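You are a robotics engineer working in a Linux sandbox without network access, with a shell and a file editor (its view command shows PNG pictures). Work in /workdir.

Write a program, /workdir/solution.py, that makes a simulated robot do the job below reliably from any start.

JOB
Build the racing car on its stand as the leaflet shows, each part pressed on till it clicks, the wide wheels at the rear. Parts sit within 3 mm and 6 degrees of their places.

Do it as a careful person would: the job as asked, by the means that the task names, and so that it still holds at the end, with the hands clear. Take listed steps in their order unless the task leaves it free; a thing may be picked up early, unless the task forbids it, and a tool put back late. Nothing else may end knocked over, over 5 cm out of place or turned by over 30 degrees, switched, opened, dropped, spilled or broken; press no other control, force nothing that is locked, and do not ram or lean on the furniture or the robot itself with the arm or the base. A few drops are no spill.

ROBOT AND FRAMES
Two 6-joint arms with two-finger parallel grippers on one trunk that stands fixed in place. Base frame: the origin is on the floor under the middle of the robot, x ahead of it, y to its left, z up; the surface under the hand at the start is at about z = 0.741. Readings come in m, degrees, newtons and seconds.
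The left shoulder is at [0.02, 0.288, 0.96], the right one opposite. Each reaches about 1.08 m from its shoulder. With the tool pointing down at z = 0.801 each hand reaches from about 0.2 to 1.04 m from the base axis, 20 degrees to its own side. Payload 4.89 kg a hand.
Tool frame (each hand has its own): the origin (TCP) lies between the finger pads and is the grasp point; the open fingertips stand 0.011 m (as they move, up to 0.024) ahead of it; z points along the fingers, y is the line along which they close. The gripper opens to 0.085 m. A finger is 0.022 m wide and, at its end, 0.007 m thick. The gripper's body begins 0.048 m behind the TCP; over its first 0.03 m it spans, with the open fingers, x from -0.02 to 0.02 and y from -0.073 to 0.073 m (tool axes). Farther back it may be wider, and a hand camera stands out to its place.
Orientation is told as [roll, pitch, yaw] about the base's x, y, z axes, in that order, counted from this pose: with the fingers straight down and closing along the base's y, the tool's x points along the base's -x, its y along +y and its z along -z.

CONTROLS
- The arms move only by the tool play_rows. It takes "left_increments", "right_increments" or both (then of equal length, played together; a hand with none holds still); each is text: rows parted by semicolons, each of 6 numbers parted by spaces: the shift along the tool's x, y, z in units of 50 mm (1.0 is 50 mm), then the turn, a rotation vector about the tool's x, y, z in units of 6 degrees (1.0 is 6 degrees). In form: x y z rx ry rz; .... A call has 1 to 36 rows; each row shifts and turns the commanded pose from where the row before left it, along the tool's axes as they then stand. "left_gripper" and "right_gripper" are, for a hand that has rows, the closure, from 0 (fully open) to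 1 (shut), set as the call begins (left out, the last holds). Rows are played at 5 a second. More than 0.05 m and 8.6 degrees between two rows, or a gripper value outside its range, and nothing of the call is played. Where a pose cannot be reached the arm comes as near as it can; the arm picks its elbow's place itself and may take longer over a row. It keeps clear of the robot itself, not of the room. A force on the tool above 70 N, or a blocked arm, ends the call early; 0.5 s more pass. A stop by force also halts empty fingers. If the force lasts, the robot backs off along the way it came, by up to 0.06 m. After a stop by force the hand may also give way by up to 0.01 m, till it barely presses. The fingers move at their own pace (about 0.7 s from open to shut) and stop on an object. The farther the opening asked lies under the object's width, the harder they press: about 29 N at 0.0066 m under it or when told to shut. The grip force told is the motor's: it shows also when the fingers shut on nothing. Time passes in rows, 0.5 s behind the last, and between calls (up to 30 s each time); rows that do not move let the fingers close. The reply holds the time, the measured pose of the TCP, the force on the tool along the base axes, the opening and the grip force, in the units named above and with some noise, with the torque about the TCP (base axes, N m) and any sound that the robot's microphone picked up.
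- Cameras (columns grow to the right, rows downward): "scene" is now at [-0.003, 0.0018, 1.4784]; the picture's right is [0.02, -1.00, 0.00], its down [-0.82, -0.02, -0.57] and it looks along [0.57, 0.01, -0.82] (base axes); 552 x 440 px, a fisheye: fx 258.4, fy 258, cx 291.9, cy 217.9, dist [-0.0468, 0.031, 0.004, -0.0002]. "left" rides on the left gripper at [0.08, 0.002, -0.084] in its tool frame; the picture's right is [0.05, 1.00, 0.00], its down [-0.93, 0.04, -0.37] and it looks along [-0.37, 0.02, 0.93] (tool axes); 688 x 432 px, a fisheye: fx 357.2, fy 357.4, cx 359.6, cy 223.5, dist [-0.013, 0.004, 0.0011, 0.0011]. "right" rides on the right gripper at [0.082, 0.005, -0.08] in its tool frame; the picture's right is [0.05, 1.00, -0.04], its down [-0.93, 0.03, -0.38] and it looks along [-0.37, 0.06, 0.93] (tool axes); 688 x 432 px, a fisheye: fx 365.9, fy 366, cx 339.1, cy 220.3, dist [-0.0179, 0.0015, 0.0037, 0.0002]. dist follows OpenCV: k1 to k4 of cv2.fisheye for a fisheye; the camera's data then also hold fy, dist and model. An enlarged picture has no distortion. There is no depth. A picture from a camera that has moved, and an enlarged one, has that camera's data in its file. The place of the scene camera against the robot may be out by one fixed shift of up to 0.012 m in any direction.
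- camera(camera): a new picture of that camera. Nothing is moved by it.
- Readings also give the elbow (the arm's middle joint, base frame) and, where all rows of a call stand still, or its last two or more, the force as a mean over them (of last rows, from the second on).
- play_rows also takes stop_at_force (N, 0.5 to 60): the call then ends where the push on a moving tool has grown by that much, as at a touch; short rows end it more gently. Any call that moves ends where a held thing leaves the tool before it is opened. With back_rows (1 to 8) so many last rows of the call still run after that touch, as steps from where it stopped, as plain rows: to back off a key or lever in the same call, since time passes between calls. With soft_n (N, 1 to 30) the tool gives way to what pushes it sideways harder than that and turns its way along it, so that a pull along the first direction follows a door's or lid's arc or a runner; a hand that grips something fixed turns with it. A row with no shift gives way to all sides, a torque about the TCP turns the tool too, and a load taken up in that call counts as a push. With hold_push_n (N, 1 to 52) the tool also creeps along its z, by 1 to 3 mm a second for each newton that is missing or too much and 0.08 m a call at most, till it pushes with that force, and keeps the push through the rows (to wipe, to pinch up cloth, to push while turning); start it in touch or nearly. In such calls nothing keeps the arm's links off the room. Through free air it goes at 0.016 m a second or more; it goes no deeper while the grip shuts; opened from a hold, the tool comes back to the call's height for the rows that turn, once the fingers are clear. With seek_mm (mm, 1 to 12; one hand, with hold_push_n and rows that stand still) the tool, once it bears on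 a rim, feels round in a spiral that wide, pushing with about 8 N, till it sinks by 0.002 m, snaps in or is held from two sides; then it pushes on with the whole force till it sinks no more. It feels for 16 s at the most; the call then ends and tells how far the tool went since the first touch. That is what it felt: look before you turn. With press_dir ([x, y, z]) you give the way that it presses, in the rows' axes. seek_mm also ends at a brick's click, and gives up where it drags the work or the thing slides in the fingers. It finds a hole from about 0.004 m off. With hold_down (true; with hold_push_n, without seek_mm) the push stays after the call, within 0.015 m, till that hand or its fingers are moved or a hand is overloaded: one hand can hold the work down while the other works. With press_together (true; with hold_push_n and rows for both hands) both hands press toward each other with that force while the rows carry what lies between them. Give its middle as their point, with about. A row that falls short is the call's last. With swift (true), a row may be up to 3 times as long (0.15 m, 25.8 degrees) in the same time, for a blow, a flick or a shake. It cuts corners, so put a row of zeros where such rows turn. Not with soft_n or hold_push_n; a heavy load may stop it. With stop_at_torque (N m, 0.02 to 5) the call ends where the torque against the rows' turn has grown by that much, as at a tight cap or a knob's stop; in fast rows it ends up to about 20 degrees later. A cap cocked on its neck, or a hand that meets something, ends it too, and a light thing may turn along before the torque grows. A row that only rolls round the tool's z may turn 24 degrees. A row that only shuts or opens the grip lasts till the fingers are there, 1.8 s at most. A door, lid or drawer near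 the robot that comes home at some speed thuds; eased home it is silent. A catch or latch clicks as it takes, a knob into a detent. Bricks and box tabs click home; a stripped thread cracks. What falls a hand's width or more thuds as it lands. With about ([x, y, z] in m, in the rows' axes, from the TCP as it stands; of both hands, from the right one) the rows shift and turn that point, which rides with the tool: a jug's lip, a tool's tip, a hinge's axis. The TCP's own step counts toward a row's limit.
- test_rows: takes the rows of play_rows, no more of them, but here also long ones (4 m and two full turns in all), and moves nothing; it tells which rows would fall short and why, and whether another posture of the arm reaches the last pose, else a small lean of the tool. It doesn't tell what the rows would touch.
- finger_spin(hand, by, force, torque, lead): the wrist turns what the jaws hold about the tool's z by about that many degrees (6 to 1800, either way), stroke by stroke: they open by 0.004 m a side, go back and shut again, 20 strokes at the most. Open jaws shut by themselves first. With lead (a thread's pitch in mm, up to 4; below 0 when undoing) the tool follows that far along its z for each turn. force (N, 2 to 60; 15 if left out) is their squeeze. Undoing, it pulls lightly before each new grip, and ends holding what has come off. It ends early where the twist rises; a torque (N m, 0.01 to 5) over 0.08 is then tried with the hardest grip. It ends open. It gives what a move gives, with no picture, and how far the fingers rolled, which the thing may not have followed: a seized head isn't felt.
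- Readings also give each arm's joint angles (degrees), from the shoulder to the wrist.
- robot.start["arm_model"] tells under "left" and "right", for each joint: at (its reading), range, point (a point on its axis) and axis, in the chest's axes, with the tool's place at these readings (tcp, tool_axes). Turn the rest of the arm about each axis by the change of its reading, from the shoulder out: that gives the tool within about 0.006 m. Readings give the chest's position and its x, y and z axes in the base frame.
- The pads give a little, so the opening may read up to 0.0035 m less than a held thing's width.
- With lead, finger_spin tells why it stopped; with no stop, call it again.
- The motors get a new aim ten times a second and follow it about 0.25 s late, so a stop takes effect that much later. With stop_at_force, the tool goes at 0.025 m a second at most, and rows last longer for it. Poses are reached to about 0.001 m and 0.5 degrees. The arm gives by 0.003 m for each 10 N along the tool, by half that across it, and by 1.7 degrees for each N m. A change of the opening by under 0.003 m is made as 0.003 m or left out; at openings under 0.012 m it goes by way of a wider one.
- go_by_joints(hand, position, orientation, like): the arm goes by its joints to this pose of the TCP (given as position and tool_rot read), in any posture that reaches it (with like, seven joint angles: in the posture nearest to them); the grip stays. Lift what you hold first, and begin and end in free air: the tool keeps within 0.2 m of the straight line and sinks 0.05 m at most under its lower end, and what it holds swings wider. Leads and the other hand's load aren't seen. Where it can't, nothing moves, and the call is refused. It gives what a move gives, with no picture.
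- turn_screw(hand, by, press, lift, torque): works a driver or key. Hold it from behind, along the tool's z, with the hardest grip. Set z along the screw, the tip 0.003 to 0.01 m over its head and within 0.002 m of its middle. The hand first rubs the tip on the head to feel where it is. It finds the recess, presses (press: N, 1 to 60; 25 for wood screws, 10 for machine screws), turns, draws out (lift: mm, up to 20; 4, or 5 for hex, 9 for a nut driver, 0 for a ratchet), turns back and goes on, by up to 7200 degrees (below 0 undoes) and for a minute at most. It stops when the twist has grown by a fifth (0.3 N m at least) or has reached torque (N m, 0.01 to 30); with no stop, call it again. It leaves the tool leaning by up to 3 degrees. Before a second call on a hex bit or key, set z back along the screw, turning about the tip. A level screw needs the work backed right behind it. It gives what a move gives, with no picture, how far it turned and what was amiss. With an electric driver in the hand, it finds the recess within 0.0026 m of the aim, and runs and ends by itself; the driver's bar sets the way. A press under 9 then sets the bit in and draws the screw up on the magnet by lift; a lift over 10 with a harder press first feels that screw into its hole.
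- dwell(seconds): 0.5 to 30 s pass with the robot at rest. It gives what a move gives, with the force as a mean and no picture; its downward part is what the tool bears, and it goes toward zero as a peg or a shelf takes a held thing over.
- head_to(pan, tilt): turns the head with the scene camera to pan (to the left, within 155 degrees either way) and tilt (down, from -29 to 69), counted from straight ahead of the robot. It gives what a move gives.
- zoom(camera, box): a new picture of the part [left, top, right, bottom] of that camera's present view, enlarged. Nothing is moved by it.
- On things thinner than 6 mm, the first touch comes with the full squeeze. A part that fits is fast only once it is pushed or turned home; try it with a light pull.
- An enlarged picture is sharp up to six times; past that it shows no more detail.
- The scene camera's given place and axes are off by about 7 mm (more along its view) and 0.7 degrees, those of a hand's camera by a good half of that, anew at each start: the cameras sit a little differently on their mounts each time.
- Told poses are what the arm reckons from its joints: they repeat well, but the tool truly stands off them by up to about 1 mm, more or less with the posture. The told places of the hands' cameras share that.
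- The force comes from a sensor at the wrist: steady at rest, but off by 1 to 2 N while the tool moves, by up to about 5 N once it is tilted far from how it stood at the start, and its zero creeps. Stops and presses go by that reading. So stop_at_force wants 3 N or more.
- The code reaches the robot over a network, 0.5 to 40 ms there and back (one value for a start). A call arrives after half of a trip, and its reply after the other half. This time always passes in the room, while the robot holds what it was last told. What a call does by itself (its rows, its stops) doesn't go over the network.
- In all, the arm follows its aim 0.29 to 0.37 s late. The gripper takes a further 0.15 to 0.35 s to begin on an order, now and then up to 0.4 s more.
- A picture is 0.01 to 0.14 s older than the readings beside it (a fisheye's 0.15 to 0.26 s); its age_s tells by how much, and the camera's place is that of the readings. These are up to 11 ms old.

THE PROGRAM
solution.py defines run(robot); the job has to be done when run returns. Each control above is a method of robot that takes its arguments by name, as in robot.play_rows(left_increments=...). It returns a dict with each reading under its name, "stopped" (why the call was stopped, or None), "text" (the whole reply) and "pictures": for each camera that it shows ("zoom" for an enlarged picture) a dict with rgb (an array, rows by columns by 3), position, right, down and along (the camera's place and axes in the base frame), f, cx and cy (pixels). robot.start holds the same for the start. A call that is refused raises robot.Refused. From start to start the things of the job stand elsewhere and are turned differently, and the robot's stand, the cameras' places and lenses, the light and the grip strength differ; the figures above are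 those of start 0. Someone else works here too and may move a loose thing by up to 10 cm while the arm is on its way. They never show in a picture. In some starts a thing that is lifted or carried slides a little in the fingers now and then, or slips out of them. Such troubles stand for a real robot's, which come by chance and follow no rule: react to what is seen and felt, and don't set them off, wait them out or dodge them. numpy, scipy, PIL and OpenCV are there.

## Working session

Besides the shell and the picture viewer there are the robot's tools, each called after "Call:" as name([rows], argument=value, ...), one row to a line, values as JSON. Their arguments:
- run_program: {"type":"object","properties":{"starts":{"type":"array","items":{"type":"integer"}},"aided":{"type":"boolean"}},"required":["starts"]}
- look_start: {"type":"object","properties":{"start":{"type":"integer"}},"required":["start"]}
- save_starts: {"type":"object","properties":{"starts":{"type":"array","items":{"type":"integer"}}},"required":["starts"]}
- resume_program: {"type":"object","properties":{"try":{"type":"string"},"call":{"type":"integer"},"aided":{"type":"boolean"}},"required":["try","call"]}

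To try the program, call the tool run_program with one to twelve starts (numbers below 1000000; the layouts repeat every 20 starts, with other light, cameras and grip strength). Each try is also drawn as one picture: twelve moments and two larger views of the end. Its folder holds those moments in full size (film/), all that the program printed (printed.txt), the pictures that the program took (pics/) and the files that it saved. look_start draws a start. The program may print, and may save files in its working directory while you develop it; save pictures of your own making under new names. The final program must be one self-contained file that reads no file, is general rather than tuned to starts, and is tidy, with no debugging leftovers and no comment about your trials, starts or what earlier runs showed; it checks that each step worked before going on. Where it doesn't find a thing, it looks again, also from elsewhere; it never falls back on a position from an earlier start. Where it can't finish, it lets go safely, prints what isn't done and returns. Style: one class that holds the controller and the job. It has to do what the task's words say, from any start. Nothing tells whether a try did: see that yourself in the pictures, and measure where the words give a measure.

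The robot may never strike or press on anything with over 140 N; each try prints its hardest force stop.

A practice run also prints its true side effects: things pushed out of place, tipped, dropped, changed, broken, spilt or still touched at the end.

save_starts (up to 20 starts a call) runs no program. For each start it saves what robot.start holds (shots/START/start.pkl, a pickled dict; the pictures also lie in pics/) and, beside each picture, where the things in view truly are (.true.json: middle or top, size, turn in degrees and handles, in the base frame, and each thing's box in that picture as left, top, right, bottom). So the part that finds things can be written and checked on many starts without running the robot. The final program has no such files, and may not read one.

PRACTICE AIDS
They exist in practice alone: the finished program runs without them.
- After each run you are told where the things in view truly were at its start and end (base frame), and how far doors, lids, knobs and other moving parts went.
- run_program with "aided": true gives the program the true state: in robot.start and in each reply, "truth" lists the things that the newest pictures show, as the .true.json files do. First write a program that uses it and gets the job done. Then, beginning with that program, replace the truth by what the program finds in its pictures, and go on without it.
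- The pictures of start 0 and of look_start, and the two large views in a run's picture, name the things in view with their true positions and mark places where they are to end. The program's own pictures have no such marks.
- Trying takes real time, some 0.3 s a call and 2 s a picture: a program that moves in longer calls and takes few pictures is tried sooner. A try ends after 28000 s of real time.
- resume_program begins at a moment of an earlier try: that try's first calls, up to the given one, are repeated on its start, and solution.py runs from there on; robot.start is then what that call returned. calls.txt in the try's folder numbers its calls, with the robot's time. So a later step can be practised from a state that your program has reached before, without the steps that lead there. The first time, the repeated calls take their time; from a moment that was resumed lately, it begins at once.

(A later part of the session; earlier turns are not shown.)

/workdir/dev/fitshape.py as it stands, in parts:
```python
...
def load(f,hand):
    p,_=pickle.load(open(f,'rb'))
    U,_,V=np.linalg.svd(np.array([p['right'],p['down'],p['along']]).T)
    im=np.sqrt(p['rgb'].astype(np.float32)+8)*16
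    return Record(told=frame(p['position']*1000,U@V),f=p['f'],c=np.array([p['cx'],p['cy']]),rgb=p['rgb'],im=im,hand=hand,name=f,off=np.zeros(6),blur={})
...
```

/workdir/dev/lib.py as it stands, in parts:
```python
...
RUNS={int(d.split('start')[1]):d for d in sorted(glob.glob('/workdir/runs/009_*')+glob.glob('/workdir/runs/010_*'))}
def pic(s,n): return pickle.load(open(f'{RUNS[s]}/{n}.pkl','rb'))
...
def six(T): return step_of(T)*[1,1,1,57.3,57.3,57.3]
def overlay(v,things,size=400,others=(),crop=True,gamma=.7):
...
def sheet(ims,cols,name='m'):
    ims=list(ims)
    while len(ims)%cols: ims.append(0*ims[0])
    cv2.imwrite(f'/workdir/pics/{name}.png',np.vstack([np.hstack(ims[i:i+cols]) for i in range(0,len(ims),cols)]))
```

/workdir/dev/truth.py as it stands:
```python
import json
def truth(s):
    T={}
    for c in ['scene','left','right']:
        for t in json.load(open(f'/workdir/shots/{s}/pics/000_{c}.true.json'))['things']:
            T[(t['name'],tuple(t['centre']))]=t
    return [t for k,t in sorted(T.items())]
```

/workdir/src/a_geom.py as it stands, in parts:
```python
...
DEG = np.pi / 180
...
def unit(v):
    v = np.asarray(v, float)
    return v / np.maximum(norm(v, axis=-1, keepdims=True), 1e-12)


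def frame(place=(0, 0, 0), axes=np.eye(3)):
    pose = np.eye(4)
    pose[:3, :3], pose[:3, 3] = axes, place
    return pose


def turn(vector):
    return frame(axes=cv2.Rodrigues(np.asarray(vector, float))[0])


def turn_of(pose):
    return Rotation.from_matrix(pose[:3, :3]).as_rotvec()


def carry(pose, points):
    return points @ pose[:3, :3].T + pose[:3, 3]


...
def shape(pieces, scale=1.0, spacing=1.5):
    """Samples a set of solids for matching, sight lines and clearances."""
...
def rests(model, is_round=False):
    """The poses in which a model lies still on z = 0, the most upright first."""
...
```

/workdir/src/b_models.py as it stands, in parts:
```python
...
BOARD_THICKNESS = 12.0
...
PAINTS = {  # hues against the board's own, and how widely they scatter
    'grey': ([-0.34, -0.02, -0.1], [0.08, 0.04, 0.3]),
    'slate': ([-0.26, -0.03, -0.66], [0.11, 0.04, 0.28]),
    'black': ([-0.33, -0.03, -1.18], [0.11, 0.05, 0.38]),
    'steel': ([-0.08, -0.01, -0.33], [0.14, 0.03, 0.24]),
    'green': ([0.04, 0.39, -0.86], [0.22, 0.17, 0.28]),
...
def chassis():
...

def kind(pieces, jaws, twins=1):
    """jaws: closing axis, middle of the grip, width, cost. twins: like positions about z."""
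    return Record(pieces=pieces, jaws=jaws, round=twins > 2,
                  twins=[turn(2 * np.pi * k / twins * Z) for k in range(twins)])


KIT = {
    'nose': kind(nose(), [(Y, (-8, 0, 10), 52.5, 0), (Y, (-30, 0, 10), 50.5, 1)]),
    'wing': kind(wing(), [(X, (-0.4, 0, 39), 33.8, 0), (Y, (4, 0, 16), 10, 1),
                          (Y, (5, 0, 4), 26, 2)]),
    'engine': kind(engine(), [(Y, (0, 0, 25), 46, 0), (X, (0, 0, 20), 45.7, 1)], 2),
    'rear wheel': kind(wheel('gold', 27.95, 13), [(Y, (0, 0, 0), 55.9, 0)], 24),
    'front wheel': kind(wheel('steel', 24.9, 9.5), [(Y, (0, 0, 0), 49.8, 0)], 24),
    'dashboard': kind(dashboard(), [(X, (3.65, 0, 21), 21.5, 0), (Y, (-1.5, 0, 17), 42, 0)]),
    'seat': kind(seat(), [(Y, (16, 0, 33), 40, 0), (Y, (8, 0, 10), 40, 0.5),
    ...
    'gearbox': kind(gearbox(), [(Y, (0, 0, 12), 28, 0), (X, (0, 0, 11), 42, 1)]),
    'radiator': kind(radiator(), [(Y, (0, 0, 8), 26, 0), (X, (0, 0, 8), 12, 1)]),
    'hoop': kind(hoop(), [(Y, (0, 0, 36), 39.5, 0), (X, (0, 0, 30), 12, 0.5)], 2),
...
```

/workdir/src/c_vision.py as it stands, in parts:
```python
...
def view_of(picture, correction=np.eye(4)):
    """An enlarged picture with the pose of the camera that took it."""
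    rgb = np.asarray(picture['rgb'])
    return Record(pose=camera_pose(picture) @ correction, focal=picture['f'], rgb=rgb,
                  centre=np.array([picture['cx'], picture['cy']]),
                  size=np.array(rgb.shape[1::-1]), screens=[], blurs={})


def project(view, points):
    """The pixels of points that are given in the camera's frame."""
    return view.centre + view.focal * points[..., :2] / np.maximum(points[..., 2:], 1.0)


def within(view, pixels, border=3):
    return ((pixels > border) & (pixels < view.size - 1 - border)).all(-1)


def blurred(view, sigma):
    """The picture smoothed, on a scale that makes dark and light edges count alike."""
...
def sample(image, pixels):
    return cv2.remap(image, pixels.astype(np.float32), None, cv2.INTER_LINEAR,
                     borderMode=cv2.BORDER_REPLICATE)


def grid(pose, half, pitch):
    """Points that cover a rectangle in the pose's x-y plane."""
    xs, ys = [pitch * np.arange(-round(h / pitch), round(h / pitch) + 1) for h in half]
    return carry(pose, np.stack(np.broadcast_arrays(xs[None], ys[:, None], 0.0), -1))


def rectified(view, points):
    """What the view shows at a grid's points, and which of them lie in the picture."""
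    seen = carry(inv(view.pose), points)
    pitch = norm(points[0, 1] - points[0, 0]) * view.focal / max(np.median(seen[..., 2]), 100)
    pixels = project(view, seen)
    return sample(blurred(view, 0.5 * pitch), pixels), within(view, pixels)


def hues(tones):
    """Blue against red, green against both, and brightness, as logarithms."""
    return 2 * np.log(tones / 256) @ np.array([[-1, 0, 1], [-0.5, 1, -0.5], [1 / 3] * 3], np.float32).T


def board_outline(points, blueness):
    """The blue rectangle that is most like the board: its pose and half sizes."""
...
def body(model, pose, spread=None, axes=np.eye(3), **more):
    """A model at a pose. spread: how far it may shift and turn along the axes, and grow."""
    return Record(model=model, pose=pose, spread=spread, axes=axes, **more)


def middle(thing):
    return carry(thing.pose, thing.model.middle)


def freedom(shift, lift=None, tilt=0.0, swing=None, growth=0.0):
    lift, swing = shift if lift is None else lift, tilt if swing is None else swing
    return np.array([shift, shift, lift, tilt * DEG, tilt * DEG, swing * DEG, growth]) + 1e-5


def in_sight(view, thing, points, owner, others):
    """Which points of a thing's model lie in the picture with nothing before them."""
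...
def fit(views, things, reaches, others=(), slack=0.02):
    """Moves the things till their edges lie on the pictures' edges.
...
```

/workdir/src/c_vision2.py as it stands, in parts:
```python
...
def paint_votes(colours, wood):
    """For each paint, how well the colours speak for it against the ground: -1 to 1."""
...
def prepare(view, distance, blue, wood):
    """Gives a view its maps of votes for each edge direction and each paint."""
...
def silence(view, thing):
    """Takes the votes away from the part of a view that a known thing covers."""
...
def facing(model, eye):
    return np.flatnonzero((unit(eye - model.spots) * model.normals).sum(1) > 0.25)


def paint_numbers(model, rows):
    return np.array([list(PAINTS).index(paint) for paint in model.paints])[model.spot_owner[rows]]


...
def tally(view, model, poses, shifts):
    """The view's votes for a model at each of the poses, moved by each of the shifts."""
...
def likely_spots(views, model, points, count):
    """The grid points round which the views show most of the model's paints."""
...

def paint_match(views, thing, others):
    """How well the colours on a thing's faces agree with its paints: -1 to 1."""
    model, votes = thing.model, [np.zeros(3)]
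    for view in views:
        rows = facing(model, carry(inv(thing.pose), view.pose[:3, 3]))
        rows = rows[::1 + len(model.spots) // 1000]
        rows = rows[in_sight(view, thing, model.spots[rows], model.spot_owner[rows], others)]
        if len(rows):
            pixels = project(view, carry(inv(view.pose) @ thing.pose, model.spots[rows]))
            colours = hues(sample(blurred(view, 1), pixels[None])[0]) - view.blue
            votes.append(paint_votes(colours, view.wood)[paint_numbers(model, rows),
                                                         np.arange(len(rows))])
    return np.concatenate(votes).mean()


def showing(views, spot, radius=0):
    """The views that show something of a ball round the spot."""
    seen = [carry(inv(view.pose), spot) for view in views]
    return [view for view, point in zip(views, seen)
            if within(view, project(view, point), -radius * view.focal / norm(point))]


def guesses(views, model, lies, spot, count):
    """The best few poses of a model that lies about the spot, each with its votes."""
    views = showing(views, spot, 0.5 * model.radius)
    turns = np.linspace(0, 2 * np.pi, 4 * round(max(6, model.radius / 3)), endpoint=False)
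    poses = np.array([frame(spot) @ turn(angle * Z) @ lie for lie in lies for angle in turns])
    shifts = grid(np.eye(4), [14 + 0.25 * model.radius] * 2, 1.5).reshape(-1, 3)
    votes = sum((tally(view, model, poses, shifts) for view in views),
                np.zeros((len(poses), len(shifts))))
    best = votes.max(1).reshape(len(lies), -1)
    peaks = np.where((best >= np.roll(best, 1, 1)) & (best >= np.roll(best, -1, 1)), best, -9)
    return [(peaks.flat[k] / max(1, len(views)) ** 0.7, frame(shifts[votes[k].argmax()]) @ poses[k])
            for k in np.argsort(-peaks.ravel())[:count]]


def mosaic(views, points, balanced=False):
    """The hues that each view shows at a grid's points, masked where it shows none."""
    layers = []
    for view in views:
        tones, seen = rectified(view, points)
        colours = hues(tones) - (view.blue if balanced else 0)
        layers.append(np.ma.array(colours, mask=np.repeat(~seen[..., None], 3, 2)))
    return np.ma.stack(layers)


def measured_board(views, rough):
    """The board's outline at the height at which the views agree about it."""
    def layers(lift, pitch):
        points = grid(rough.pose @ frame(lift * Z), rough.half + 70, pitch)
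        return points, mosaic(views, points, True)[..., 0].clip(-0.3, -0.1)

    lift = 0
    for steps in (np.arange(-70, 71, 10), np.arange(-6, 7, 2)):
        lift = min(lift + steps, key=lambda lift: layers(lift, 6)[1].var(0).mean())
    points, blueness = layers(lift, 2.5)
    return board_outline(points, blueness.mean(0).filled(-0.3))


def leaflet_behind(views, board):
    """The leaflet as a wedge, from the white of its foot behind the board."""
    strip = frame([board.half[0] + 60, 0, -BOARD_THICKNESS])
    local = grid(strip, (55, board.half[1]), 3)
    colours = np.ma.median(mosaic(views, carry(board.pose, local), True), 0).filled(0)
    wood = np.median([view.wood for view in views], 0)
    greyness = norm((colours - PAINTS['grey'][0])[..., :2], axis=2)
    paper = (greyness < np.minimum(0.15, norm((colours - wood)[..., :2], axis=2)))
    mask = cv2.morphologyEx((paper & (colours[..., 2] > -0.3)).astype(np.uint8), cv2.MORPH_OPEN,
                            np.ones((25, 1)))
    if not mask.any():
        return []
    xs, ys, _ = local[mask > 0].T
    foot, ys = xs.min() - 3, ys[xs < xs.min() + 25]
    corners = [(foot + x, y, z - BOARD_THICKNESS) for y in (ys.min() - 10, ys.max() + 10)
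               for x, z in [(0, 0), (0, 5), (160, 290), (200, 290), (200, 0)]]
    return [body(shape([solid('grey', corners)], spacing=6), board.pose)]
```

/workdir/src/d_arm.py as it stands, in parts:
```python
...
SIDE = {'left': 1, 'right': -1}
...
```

```bash
cd /workdir; python3 - <<'EOF'
s=open('src/c_vision2.py').read()
a=s.index("def guesses"); b=s.index("def mosaic")
s=s[:a]+'''def supports(board, spot):
    """What a thing at the spot may lie on: the board, the table or the step between them."""
    local = carry(inv(board.pose), spot) * [1, 1, 0]
    side = np.argmax(abs(local[:2]) - board.half)
    beyond, outward = abs(local[side]) - board.half[side], np.sign(local[side]) * np.eye(3)[side]
    choices = [(beyond < 25, 0, 0), (beyond > -10, 1, 0), (-25 < beyond < 40, 0.45, 18)]
    return [board.pose @ frame(local - drop * BOARD_THICKNESS * Z)
            @ turn(lean * DEG * np.cross(Z, outward)) for likely, drop, lean in choices if likely]


def guesses(views, model, lies, support, count):
    """The best few poses of a model that lies near the support's origin, with their votes."""
    views = showing(views, support[:3, 3], 0.5 * model.radius)
    turns = np.linspace(0, 2 * np.pi, 4 * round(max(7, model.radius / 4)), endpoint=False)
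    poses = np.array([support @ turn(angle * Z) @ lie for lie in lies for angle in turns])
    shifts = grid(np.eye(4), [14 + 0.25 * model.radius] * 2, 1.5).reshape(-1, 3)
    votes = sum((tally(view, model, poses, shifts) for view in views),
                np.zeros((len(poses), len(shifts))))
    best = votes.max(1).reshape(len(lies), -1)
    peaks = np.where((best >= np.roll(best, 1, 1)) & (best >= np.roll(best, -1, 1)), best, -9)
    return [(peaks.flat[k] / max(1, len(views)) ** 0.7, frame(shifts[votes[k].argmax()]) @ poses[k])
            for k in np.argsort(-peaks.ravel())[:count]]


def best_fit(views, model, poses, others, reaches=(3, 2, 1.2, 0.8), growth=0.0):
    """Fits a model from each of the poses and gives the result with the highest merit."""
    results = [body(model, np.eye(4), merit=-1.0)]
    for pose in poses:
        thing = body(model, pose, freedom(4, tilt=10, growth=growth))
        near = showing(views, middle(thing), 0.5 * model.radius)
        fit(near, [thing], reaches, others, slack=0.15)
        thing.merit = thing.match + 0.3 * paint_match(near, thing, others)
        results.append(thing)
    return max(results, key=lambda result: result.merit)


def flipped(thing):
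    """A thing's pose, and the half-turned poses that it could be mistaken for."""
    pivot = frame(thing.model.spots.mean(0))
    return [thing.pose @ pivot @ turn(np.pi * axis) @ inv(pivot) for axis in (0 * Z, X, Y, Z)]


def search(views, model, lies, board, points, others, growth=0.0):
    """The best match of a model anywhere on a grid of points."""
    found = []
    for spot in likely_spots(views, model, points, round(250 / model.radius + 1)):
        here = [guess for support in supports(board, spot)
                for guess in guesses(views, model, lies, support, 6)]
        found += sorted(here, key=lambda guess: -guess[0])[:6]
    poses = [pose for _, pose in sorted(found, key=lambda guess: -guess[0])[:14]]
    best = best_fit(views, model, poses, others, growth=growth)
    return best_fit(views, model, flipped(best) if poses else [], others, growth=growth)


'''+s[b:]
a=s.index("def measured_board"); b=s.index("def leaflet_behind")
s=s[:a]+'''def measured_board(views, rough):
    """The board's outline at the height at which the views agree about its rim."""
    def discord(lift):
        colours = mosaic(views, grid(rough.pose @ frame(lift * Z), rough.half + 70, 6), True)
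        wood = np.array([view.wood for view in views])[:, None, None]
        return (abs(colours - wood) * [1, 1, 0.2]).sum(-1).clip(0.1, 0.25).var(0).mean()

    lift = 0
    for steps in (np.arange(-70, 71, 10), np.arange(-6, 7, 2)):
        lift = min(lift + steps, key=discord)
    return outlined_board(views, rough, rough.pose[2, 3] + lift + BOARD_THICKNESS / 2)


def outlined_board(views, rough, height):
    points = grid(frame((height - rough.pose[2, 3]) * Z) @ rough.pose, rough.half + 70, 2.5)
    blueness = mosaic(views, points, True)[..., 0].clip(-0.4, -0.1).mean(0).filled(-0.4)
    return board_outline(points, 1.0 * (blueness > -0.25))


'''+s[b:]
s=s.replace("np.ones((25, 1))","np.ones((25, 3))").replace("board.half[0] + 60, 0,","board.half[0] + 64, 0,")
open('src/c_vision2.py','w').write(s)
EOF
cat > dev/t_search.py <<'EOF'
from lib import *
CAL=pickle.load(open('cal.pkl','rb')); TRUE=pickle.load(open('true.pkl','rb')); IM=[]
for s in [int(a) for a in sys.argv[1:]] or RUNS:
    t0=time.time(); k,L=TRUE[s]
    t=[t for t in truth(s%20)+truth(s%20+20) if 'project' in t['name']][0]; z=dict(L)['chassis'][2,3]; half=np.array(t['size'][1::-1])*500
    P=frame(np.r_[np.array(t['centre'][:2])*1000,z])@turn(Z*(t['yaw']+90)*DEG); g=grid(P@frame(Z*12),half+110,4); l=grid(np.eye(4),half+110,4); V=[]
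    for h in SIDE:
        vs=[view_of(pic(s,f'tile_{h[0]}{k}{a}')[0],CAL[s,h]) for k in range(4) for a in 'ab']; R=[rectified(v,g) for v in vs]
        blue=np.median(np.vstack([hues(im)[ok&(abs(l[...,:2])<half-20).all(2)] for im,ok in R]),0); wood=np.median(np.vstack([hues(im)[ok&(abs(l[...,:2])>half+20).any(2)&(l[...,0]<half[0])] for im,ok in R]),0)
        for v in vs: prepare(v,470,blue,wood)
        V+=vs
    B=measured_board(V,Record(pose=frame([20,10,15])@P,half=half)); dz=B.pose[2,3]-z; m=shape(chassis(),.96)
    c=search(V,m,[frame(-m.middle*[1,1,0])],B,g,[],.04); K=norm(c.pose[:3,0]); c.pose[:3,:3]/=K; K*=.96; c.model=shape(chassis(),K); B=outlined_board(V,B,c.pose[2,3])
    F=leaflet_behind(V,B)+[c]; q=F[0].model.cloud; out=[round(dz),six(inv(P)@B.pose)[[0,1,2,5]].round(1),(B.half-half).round(1),np.round([q[:,0].min()-half[0],q[:,1].min(),q[:,1].max()]),six(inv(dict(L)['chassis'])@c.pose).round(1),round(K/k,4),round(c.merit,2),round(time.time()-t0),'\n  ']
    for v in V:
        for f in F: silence(v,f)
    for n in [n for n in KIT for _ in range(1+('wheel' in n))]:
        m=shape(KIT[n].pieces,K); b=search(V,m,rests(m,KIT[n].round),B,g,F); F.append(b)
        err=min((norm(middle(b)-carry(T,m.middle)),min(norm(turn_of(inv(T@w)@b.pose)) for w in KIT[n].twins)/DEG) for nn,T in L if nn==n)
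        for v in V: silence(v,b)
        bad=err[0]>2.5 or err[1]>10
        out.append('%s %.2f%s'%(n[:4],b.merit,' ERR %.0f %.0f'%err if bad else ''))
        if bad and n!='radiator': IM+=[overlay(v,[b],200,F) for v in showing(V,middle(b),10)[:2]]; sheet(IM,8,'s'+sys.argv[1])
    print(s,round(time.time()-t0),*out,flush=True)
EOF
cd dev; python3 t_search.py 0 21 22 24 25 > o1 & cd /workdir/dev; python3 t_search.py 27 29 30 31; wait; cat o1; python3 -c "
import cv2,numpy as np,glob
cv2.imwrite('../pics/m.png',np.vstack([cv2.imread(f) for f in glob.glob('../pics/s0.png')+glob.glob('../pics/s27.png')]))"
```

```text
27 37 5 [-0.4  0.7 -6.5 -0. ] [0.5 2. ] [  16. -211.  217.] [  38.4 -237.3   -6.4    0.1   -0.8 -119.5] 0.9934 0.27 7 
   nose 0.80 wing 0.77 engi 0.35 ERR 222 178 rear 0.96 rear 0.65 fron 0.88 fron 0.63 ERR 3 1 dash 0.57 ERR 212 177 seat 0.91 inta 0.90 ERR 8 177 gear 0.48 ERR 281 175 radi 0.57 ERR 151 110 hoop 0.44 ERR 296 95
29 36 7 [ 1.3 -0.5 -4.7 -0. ] [-0.3 -1.2] [  19. -211.  217.] [  37.7  217.7   -4.7    0.5   -1.3 -150.7] 1.0319 0.24 6 
   nose 0.64 wing 0.65 engi 0.41 ERR 153 177 rear 0.71 rear 0.65 ERR 3 3 fron 0.70 fron 0.62 ERR 10 178 dash 0.72 seat 0.81 ERR 2 180 inta 0.69 gear 0.67 ERR 9 178 radi 0.69 ERR 1 179 hoop 0.42 ERR 358 93
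30 39 7 [ 1.3 -0.8 -5.5 -0.5] [-1.2 -0.5] [  18. -208.  214.] [  41.8 -256.4   -5.5    1.    -2.4 -135.8] 1.0375 0.27 7 
   nose 0.63 ERR 4 2 wing 0.62 ERR 3 1 engi 0.40 ERR 174 93 rear 0.75 ERR 11 179 rear 0.66 fron 0.74 fron 0.65 ERR 3 5 dash 0.66 ERR 635 118 seat 0.68 ERR 3 179 inta 0.64 gear 0.55 ERR 244 157 radi 0.65 ERR 0 179 hoop 0.44 ERR 366 116
31 38 5 [ 0.9 -0.1 -8.3 -0.4] [0.7 3.7] [  23. -202.  214.] [-131.2 -217.9   -8.2    0.7   -2.6 -171. ] 0.9923 0.25 6 
   nose 0.72 wing 0.46 ERR 4 5 engi 0.39 ERR 297 176 rear 0.73 rear 0.56 ERR 9 7 fron 0.84 fron 0.55 ERR 6 7 dash 0.65 ERR 653 137 seat 0.78 ERR 0 180 inta 0.61 ERR 8 177 gear 0.44 ERR 329 100 radi 0.60 ERR 1 79 hoop 0.40 ERR 290 176
0 40 7 [ 0.5 -1.1 -6.1 -0. ] [-2.   0.5] [  41. -190.  166.] [ 84.3 295.2  -6.    1.2  -0.2  49.6] 1.0398 0.28 7 
   nose 0.75 ERR 9 4 wing 0.61 ERR 3 1 engi 0.53 ERR 106 104 rear 0.71 ERR 11 178 rear 0.63 fron 0.70 ERR 3 7 fron 0.56 ERR 3 6 dash 0.37 ERR 274 111 seat 0.66 ERR 2 178 inta 0.55 gear 0.68 ERR 10 176 radi 0.62 ERR 5 179 hoop 0.40 ERR 332 113
21 41 7 [ 0.7  1.1 -6.2 -0.4] [-1.   1.2] [  27. -211.  223.] [ 14.2 293.9  -6.2  -0.2  -1.2 179. ] 1.0267 0.29 7 
   nose 0.56 wing 0.57 engi 0.38 ERR 86 69 rear 0.69 rear 0.62 fron 0.70 fron 0.63 dash 0.75 seat 0.63 ERR 3 179 inta 0.68 ERR 8 175 gear 0.70 radi 0.70 hoop 0.45 ERR 339 90
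22 39 5 [ 5.2  0.1 -6.4 -0. ] [3.  1.7] [  19. -184.  259.] [-332.2  -49.1   -6.1   -1.     0.3 -114.7] 0.9728 0.24 7 
   nose 0.58 ERR 3 2 wing 0.69 ERR 3 1 engi 0.38 ERR 217 178 rear 0.80 rear 0.66 fron 0.69 fron 0.53 ERR 12 175 dash 0.64 seat 0.68 inta 0.52 gear 0.64 ERR 8 179 radi 0.73 hoop 0.41 ERR 290 97
24 42 5 [ 1.7  0.5 -5.9 -0.3] [-0.3  2. ] [  19. -211.  217.] [  -3.4 -276.5   -5.8    2.5   -0.7   15.9] 0.9841 0.3 7 
   nose 0.76 wing 0.61 engi 0.39 ERR 126 177 rear 0.72 rear 0.62 fron 0.83 fron 0.66 dash 0.69 ERR 3 178 seat 0.81 inta 0.66 ERR 7 178 gear 0.69 radi 0.81 ERR 0 179 hoop 0.41 ERR 349 104
25 37 7 [ 1.6  0.4 -4.   0.6] [-1.7  2. ] [  20. -232.  187.] [ 82.7 355.   -3.9   0.1   0.8 -56.1] 0.9647 0.22 6 
   nose 0.68 ERR 5 4 wing 0.65 ERR 4 0 engi 0.39 ERR 231 176 rear 0.70 rear 0.59 fron 0.75 fron 0.62 dash 0.60 ERR 211 171 seat 0.67 inta 0.66 gear 0.41 ERR 210 90 radi 0.77 ERR 1 179 hoop 0.38 ERR 441 124
```

View /workdir/pics/m.png

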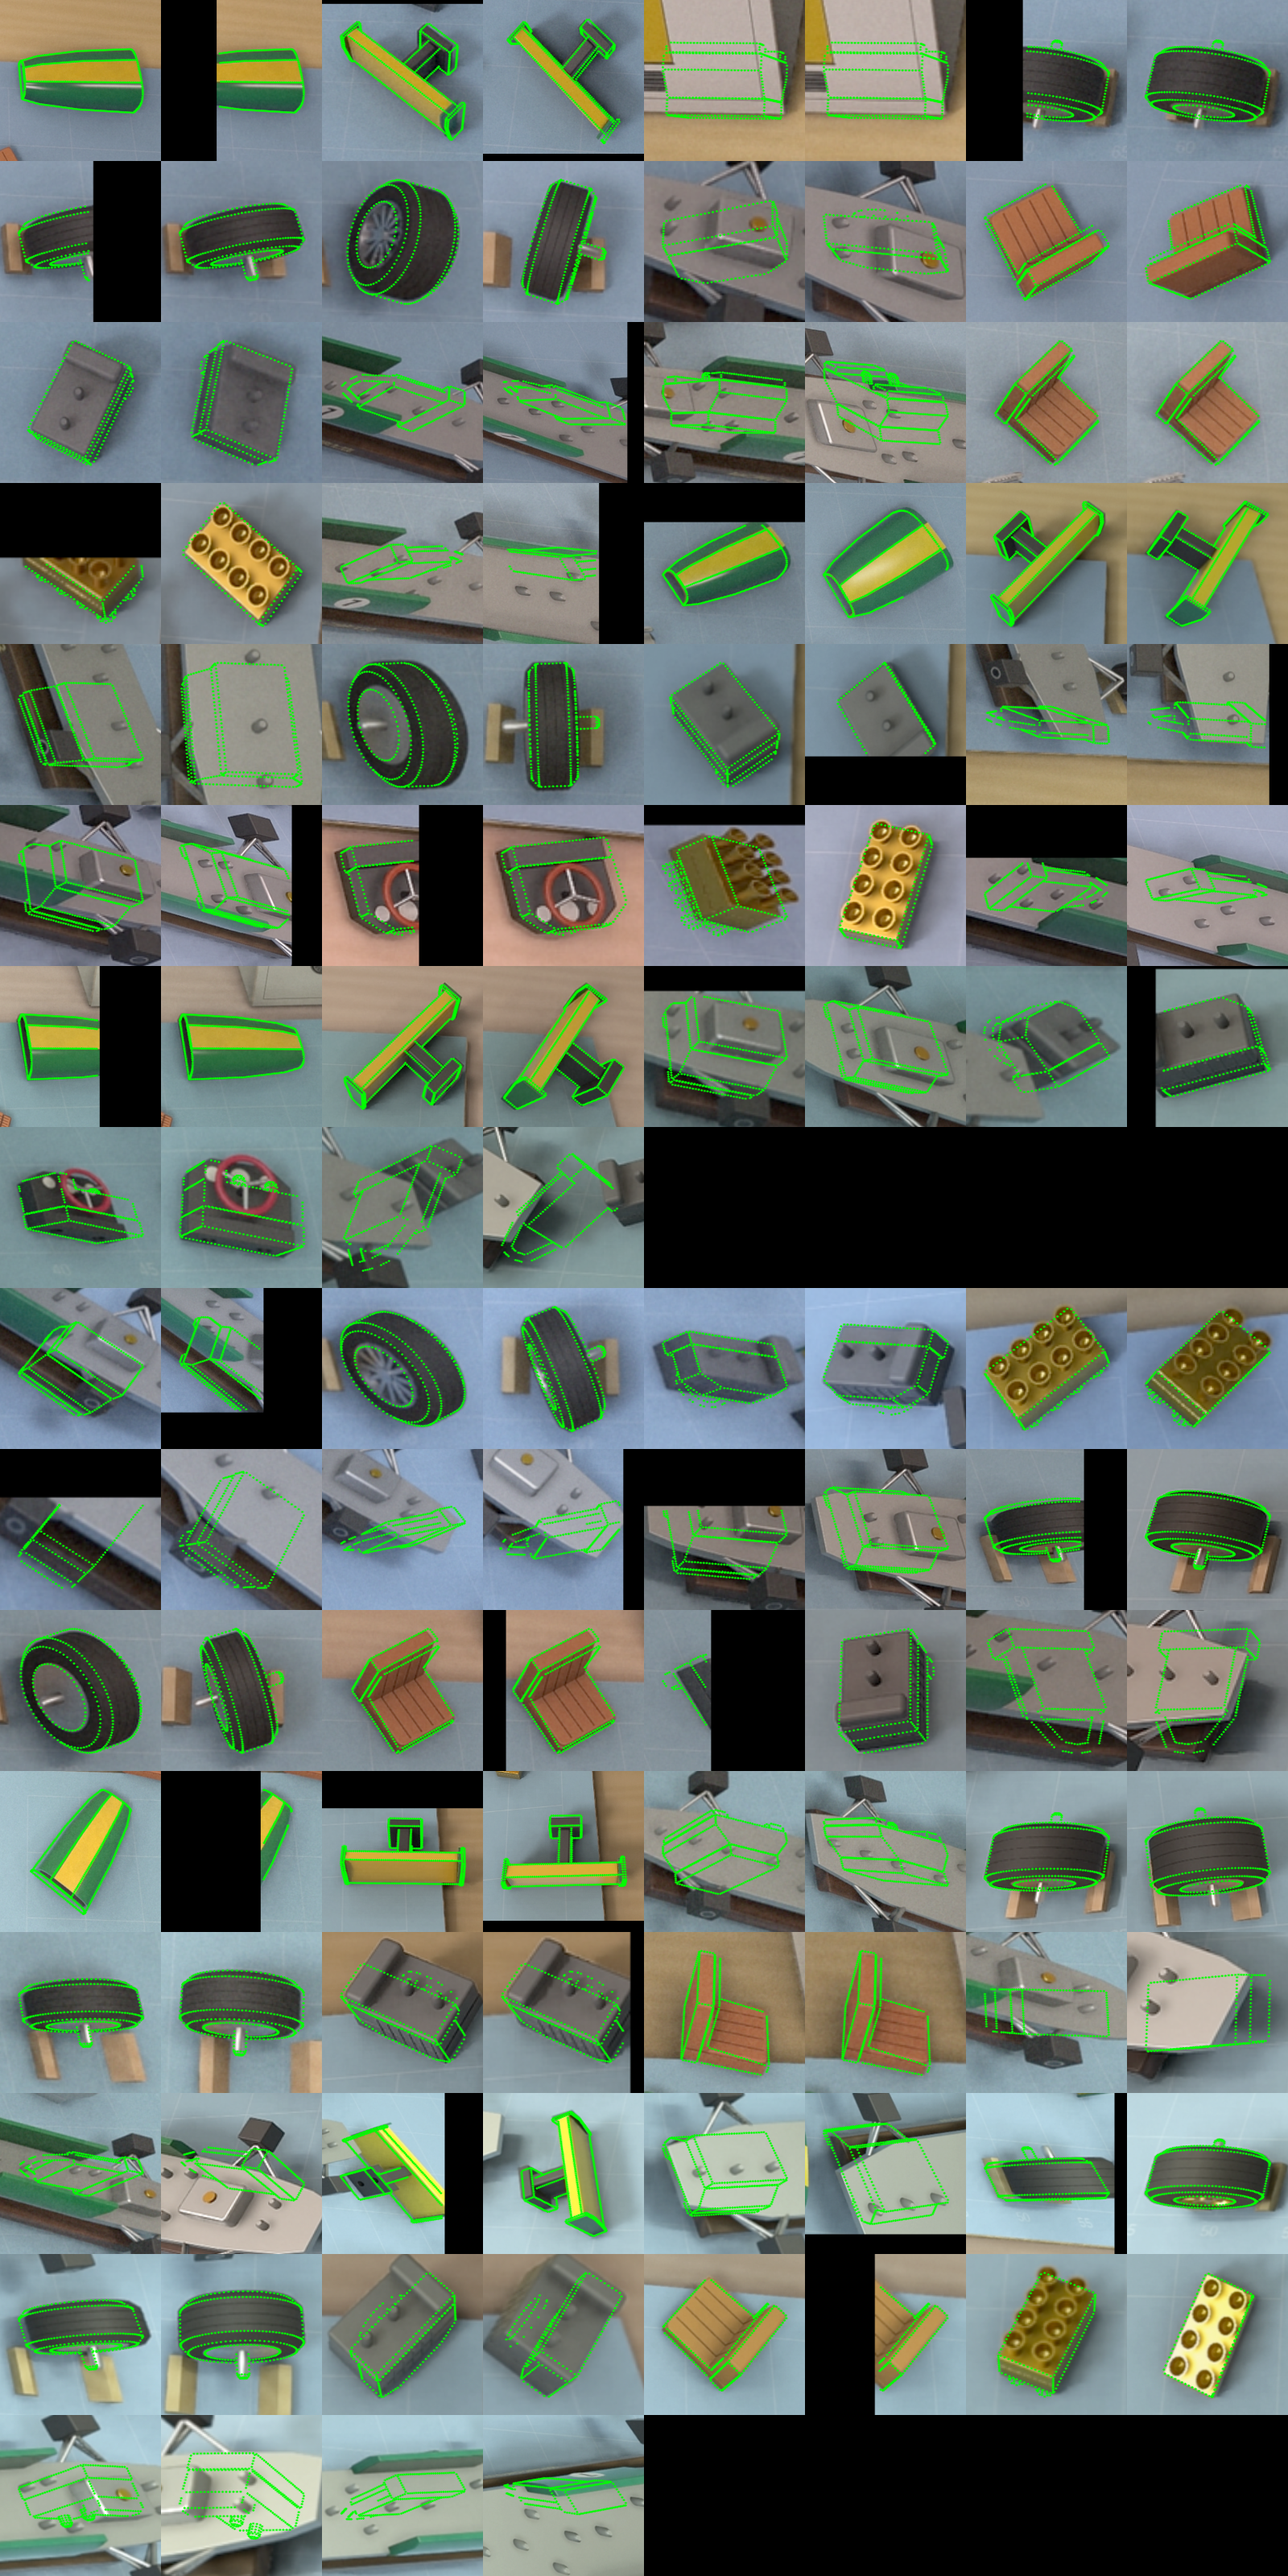

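```bash
cd /workdir; python3 - <<'EOF'
s=open('src/c_vision2.py').read()
s=s.replace("rough.pose[2, 3] + lift + BOARD_THICKNESS / 2)","rough.pose[2, 3] + lift)")
a=s.index("def paint_match"); b=s.index("def showing")
s=s[:a]+'''def paint_match(views, thing, others):
    """How well the colours on a thing agree with its paints (-1 to 1), and how often it is seen."""
    model, votes, counts, sightings = thing.model, *np.zeros((2, len(PAINTS))), 0.0
    for view in views:
        rows = facing(model, carry(inv(thing.pose), view.pose[:3, 3]))
        rows = rows[::1 + len(model.spots) // 1000]
        pixels = project(view, carry(inv(view.pose) @ thing.pose, model.spots[rows]))
        clear = in_sight(view, thing, model.spots[rows], model.spot_owner[rows], others)
        colours = hues(sample(blurred(view, 1), pixels[None])[0]) - view.blue
        paints = paint_numbers(model, rows)
        np.add.at(votes, paints, clear * paint_votes(colours, view.wood)[paints, range(len(rows))])
        np.add.at(counts, paints, clear)
        sightings += within(view, pixels).mean()
    return votes @ (counts + 3) ** -0.5 / (np.sqrt(counts).sum() + 1), sightings


'''+s[b:]
a=s.index("def best_fit"); b=s.index("def mosaic")
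s=s[:a]+'''def best_fit(views, part, poses, others, reaches, growth):
    """Fits a part from each of the poses and gives the result with the highest merit."""
    results = [body(part.model, np.eye(4), merit=-1.0)]
    for pose in poses:
        thing = body(part.model, pose, freedom(4, tilt=10, growth=growth))
        near = showing(views, middle(thing), 0.5 * part.model.radius)
        fit(near, [thing], reaches, others, slack=0.15)
        colour, sightings = paint_match(near, thing, others)
        detail = np.sqrt(thing.length / (9 * part.model.radius * max(sightings, 1)))
        usual = (np.array(part.ups) @ thing.pose[2, :3]).max() > 0.8
        thing.merit = (thing.match - 0.18) * detail + 0.25 * colour + 0.06 * usual
        results.append(thing)
    return max(results, key=lambda result: result.merit)


def flipped(thing):
    """A thing's pose, and the half-turned poses that it could be mistaken for."""
    pivot = frame(thing.model.spots.mean(0))
    axes = 0 * Z, X, Y, Z, unit(Z - X)
    return [thing.pose @ pivot @ turn(np.pi * axis) @ inv(pivot) for axis in axes]


def search(views, part, board, spots, others, reaches=(3, 2, 1.2, 0.8), growth=0.0):
    """The best match of a part that lies near one of the spots."""
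    found = []
    for spot in spots:
        here = [guess for support in supports(board, spot)
                for guess in guesses(views, part.model, part.lies, support, 6)]
        found += sorted(here, key=lambda guess: -guess[0])[:7]
    poses = [pose for _, pose in sorted(found, key=lambda guess: -guess[0])[:14]]
    best = best_fit(views, part, poses, others, reaches, growth)
    return best_fit(views, part, flipped(best) if poses else [], others, reaches, growth)


def overlap(first, second):
    """Whether two things claim the same place."""
    return norm((middle(first) - middle(second))[:2]) < 0.45 * min(
        first.model.radius + second.model.radius, 55)


'''+s[b:]
open('src/c_vision2.py','w').write(s)
s=open('src/b_models.py').read()
a=s.index("def kind("); b=s.index("KIT = {")
s=s[:a]+'''def kind(pieces, jaws, twins=1, ups=(Z,)):
    """jaws: closing axis, middle of the grip, width and cost of each way to hold a part.

    twins: how many turns about z leave it the same. ups: what mostly points up as it lies.
    """
    twins = [turn(2 * np.pi * k / twins * Z) for k in range(twins)]
    return Record(pieces=pieces, jaws=jaws, round=len(twins) > 2, twins=twins,
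                  ups=[carry(twin, up) for twin in twins for up in ups])


def part_of(name, scale):
    part = Record(**vars(KIT[name]), name=name, model=shape(KIT[name].pieces, scale), pose=None)
    part.lies = rests(part.model, part.round)
    part.jaws = [(axis, scale * np.array(centre), scale * width, cost)
                 for axis, centre, width, cost in part.jaws]
    return part


'''+s[b:]
s=s.replace("(Y, (5, 0, 4), 26, 2)]),","(Y, (5, 0, 4), 26, 2)], 1, [X, Z]),").replace("0)], 24)","0)], 24, [X])").replace("(Y, (-1.5, 0, 17), 42, 0)]),","(Y, (-1.5, 0, 17), 42, 0)],\n                      1, [X, Z]),").replace("(X, (0, 0, 8), 12, 1)]),","(X, (0, 0, 8), 12, 1)], 1, [X, Z]),")
open('src/b_models.py','w').write(s)
s=open('dev/t_search.py').read()
s=s[:s.index("    B=measured_board")]+'''    B=measured_board(V,Record(pose=frame([20,10,15])@P,half=half)); dz=B.pose[2,3]-z; m=shape(chassis(),.96); F=leaflet_behind(V,B)
    for v in V: silence(v,F[0])
    c=search(V,Record(model=m,lies=[frame(-m.middle*[1,1,0])],ups=[Z]),B,likely_spots(V,m,g,3),F,(5,3,2,1.2,.8),.04); K=norm(c.pose[:3,0]); c.pose[:3,:3]/=K; K*=.96; c.model=shape(chassis(),K)
    F+=[c]; q=F[0].model.cloud; out=[round(dz),np.round([q[:,0].min()-half[0],q[:,1].min(),q[:,1].max()]),six(inv(dict(L)['chassis'])@c.pose).round(1),round(K/k,4),round(c.merit,2)]
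    for v in V: silence(v,c)
    todo=[part_of(n,K) for n in KIT for _ in range(1+('wheel' in n))]
    for p in todo: p.b=None
    for least in (.55,.45,.35,-1):
        for p in todo: p.b=search(V,p,B,likely_spots(V,p.model,g,3 if least>.5 else 8),F)
        for p in sorted(todo,key=lambda p:-p.b.merit):
            b=p.b; n=p.name
            if b.merit<least or any(overlap(b,f) for f in F[2:]): continue
            todo=[x for x in todo if x is not p]; F.append(b)
            err=min((norm(middle(b)-carry(T,p.model.middle)),min(norm(turn_of(inv(T@w)@b.pose)) for w in p.twins)/DEG) for nn,T in L if nn==n)
            for v in V: silence(v,b)
            bad=err[0]>2.5 or err[1]>10
            out.append('%s %.2f%s'%(n[:4],b.merit,' ERR %.0f %.0f'%err if bad else ''))
            if bad and n!='radiator': IM+=[overlay(v,[b],150,F) for v in showing(V,middle(b),10)[:1]]; sheet(IM[:16],8,'s'+sys.argv[1])
        out.append('|')
    print(s,round(time.time()-t0),*out,flush=True)
'''
open('dev/t_search.py','w').write(s)
EOF
cat > dev/go_search.sh <<'EOF'
cd /workdir/dev; rm -f ../pics/s0.png ../pics/s27.png; python3 t_search.py 0 21 22 24 25 > o1 & python3 t_search.py 27 29 30 31; wait; cat o1; python3 -c "
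import cv2,numpy as np,glob
cv2.imwrite('../pics/m.png',np.vstack([cv2.imread(f) for f in glob.glob('../pics/s0.png')+glob.glob('../pics/s27.png')]))"
EOF
bash dev/go_search.sh
```

```text
27 45 -1 [  15. -214.  214.] [ 0.  -0.1 -0.1 -0.  -0.  -0. ] 1.0007 0.52 rear 0.94 fron 0.78 inta 0.70 wing 0.69 radi 0.69 ERR 137 94 nose 0.65 gear 0.62 engi 0.58 | dash 0.54 ERR 1 11 rear 0.54 fron 0.53 ERR 9 180 | hoop 0.42 | |
29 36 1 [  16. -214.  217.] [-0.  -0.   0.1 -0.   0.   0. ] 0.9989 0.5 seat 0.86 rear 0.79 inta 0.73 wing 0.72 fron 0.69 gear 0.66 nose 0.62 | fron 0.83 dash 0.79 rear 0.68 radi 0.62 hoop 0.50 engi 0.47 | | |
30 39 1 [  17. -214.  211.] [ 0.1 -0.  -0.3  0.1  0.  -0. ] 1.0011 0.72 rear 0.92 fron 0.84 wing 0.80 nose 0.77 inta 0.76 seat 0.74 gear 0.68 engi 0.66 | dash 0.81 ERR 1 26 rear 0.79 fron 0.76 radi 0.71 hoop 0.47 | | |
31 52 -1 [  21. -214.  217.] [ 0.   0.1 -0.1  0.2 -0.  -0.1] 1.0002 0.48 fron 0.76 seat 0.67 gear 0.65 rear 0.60 nose 0.58 | radi 0.65 fron 0.58 wing 0.54 hoop 0.50 inta 0.45 | engi 0.45 dash 0.42 ERR 300 151 | |
0 40 1 [  38. -193.  163.] [-0.   0.  -0.3 -0.1 -0.  -0. ] 1.0012 0.63 rear 0.88 nose 0.87 fron 0.82 seat 0.71 wing 0.69 inta 0.60 gear 0.58 | dash 0.88 rear 0.86 fron 0.83 radi 0.61 hoop 0.50 | | engi 0.26 ERR 116 175 |
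21 42 1 [  27. -214.  223.] [-0.  -0.1  0.  -0.1  0.  -0. ] 0.9998 0.55 rear 0.71 nose 0.70 seat 0.67 inta 0.67 gear 0.65 wing 0.60 | dash 0.81 fron 0.75 rear 0.62 radi 0.58 hoop 0.51 engi 0.48 | fron 0.53 | |
22 55 -1 [  19. -169.  256.] [-0.1  0.  -0.4  0.  -0.1  0. ] 1.0028 0.54 rear 0.77 fron 0.71 wing 0.69 gear 0.60 seat 0.59 | dash 0.76 fron 0.68 rear 0.64 radi 0.54 nose 0.52 engi 0.51 | inta 0.42 | hoop 0.33 |
24 43 -1 [  18. -217.  217.] [ 0.  -0.2 -0.7  0.1 -0.1  0. ] 1.0036 0.46 fron 0.89 nose 0.78 seat 0.71 rear 0.66 gear 0.64 engi 0.58 wing 0.57 | dash 0.77 ERR 2 17 fron 0.70 radi 0.63 hoop 0.53 rear 0.50 inta 0.46 | | |
25 43 1 [  18. -235.  190.] [ 0.1 -0.1  0.1 -0.1  0.   0. ] 0.9984 0.45 rear 0.91 wing 0.75 gear 0.67 nose 0.66 seat 0.65 inta 0.64 engi 0.60 | fron 0.82 radi 0.64 rear 0.61 dash 0.47 | fron 0.55 ERR 9 178 hoop 0.35 | |
```

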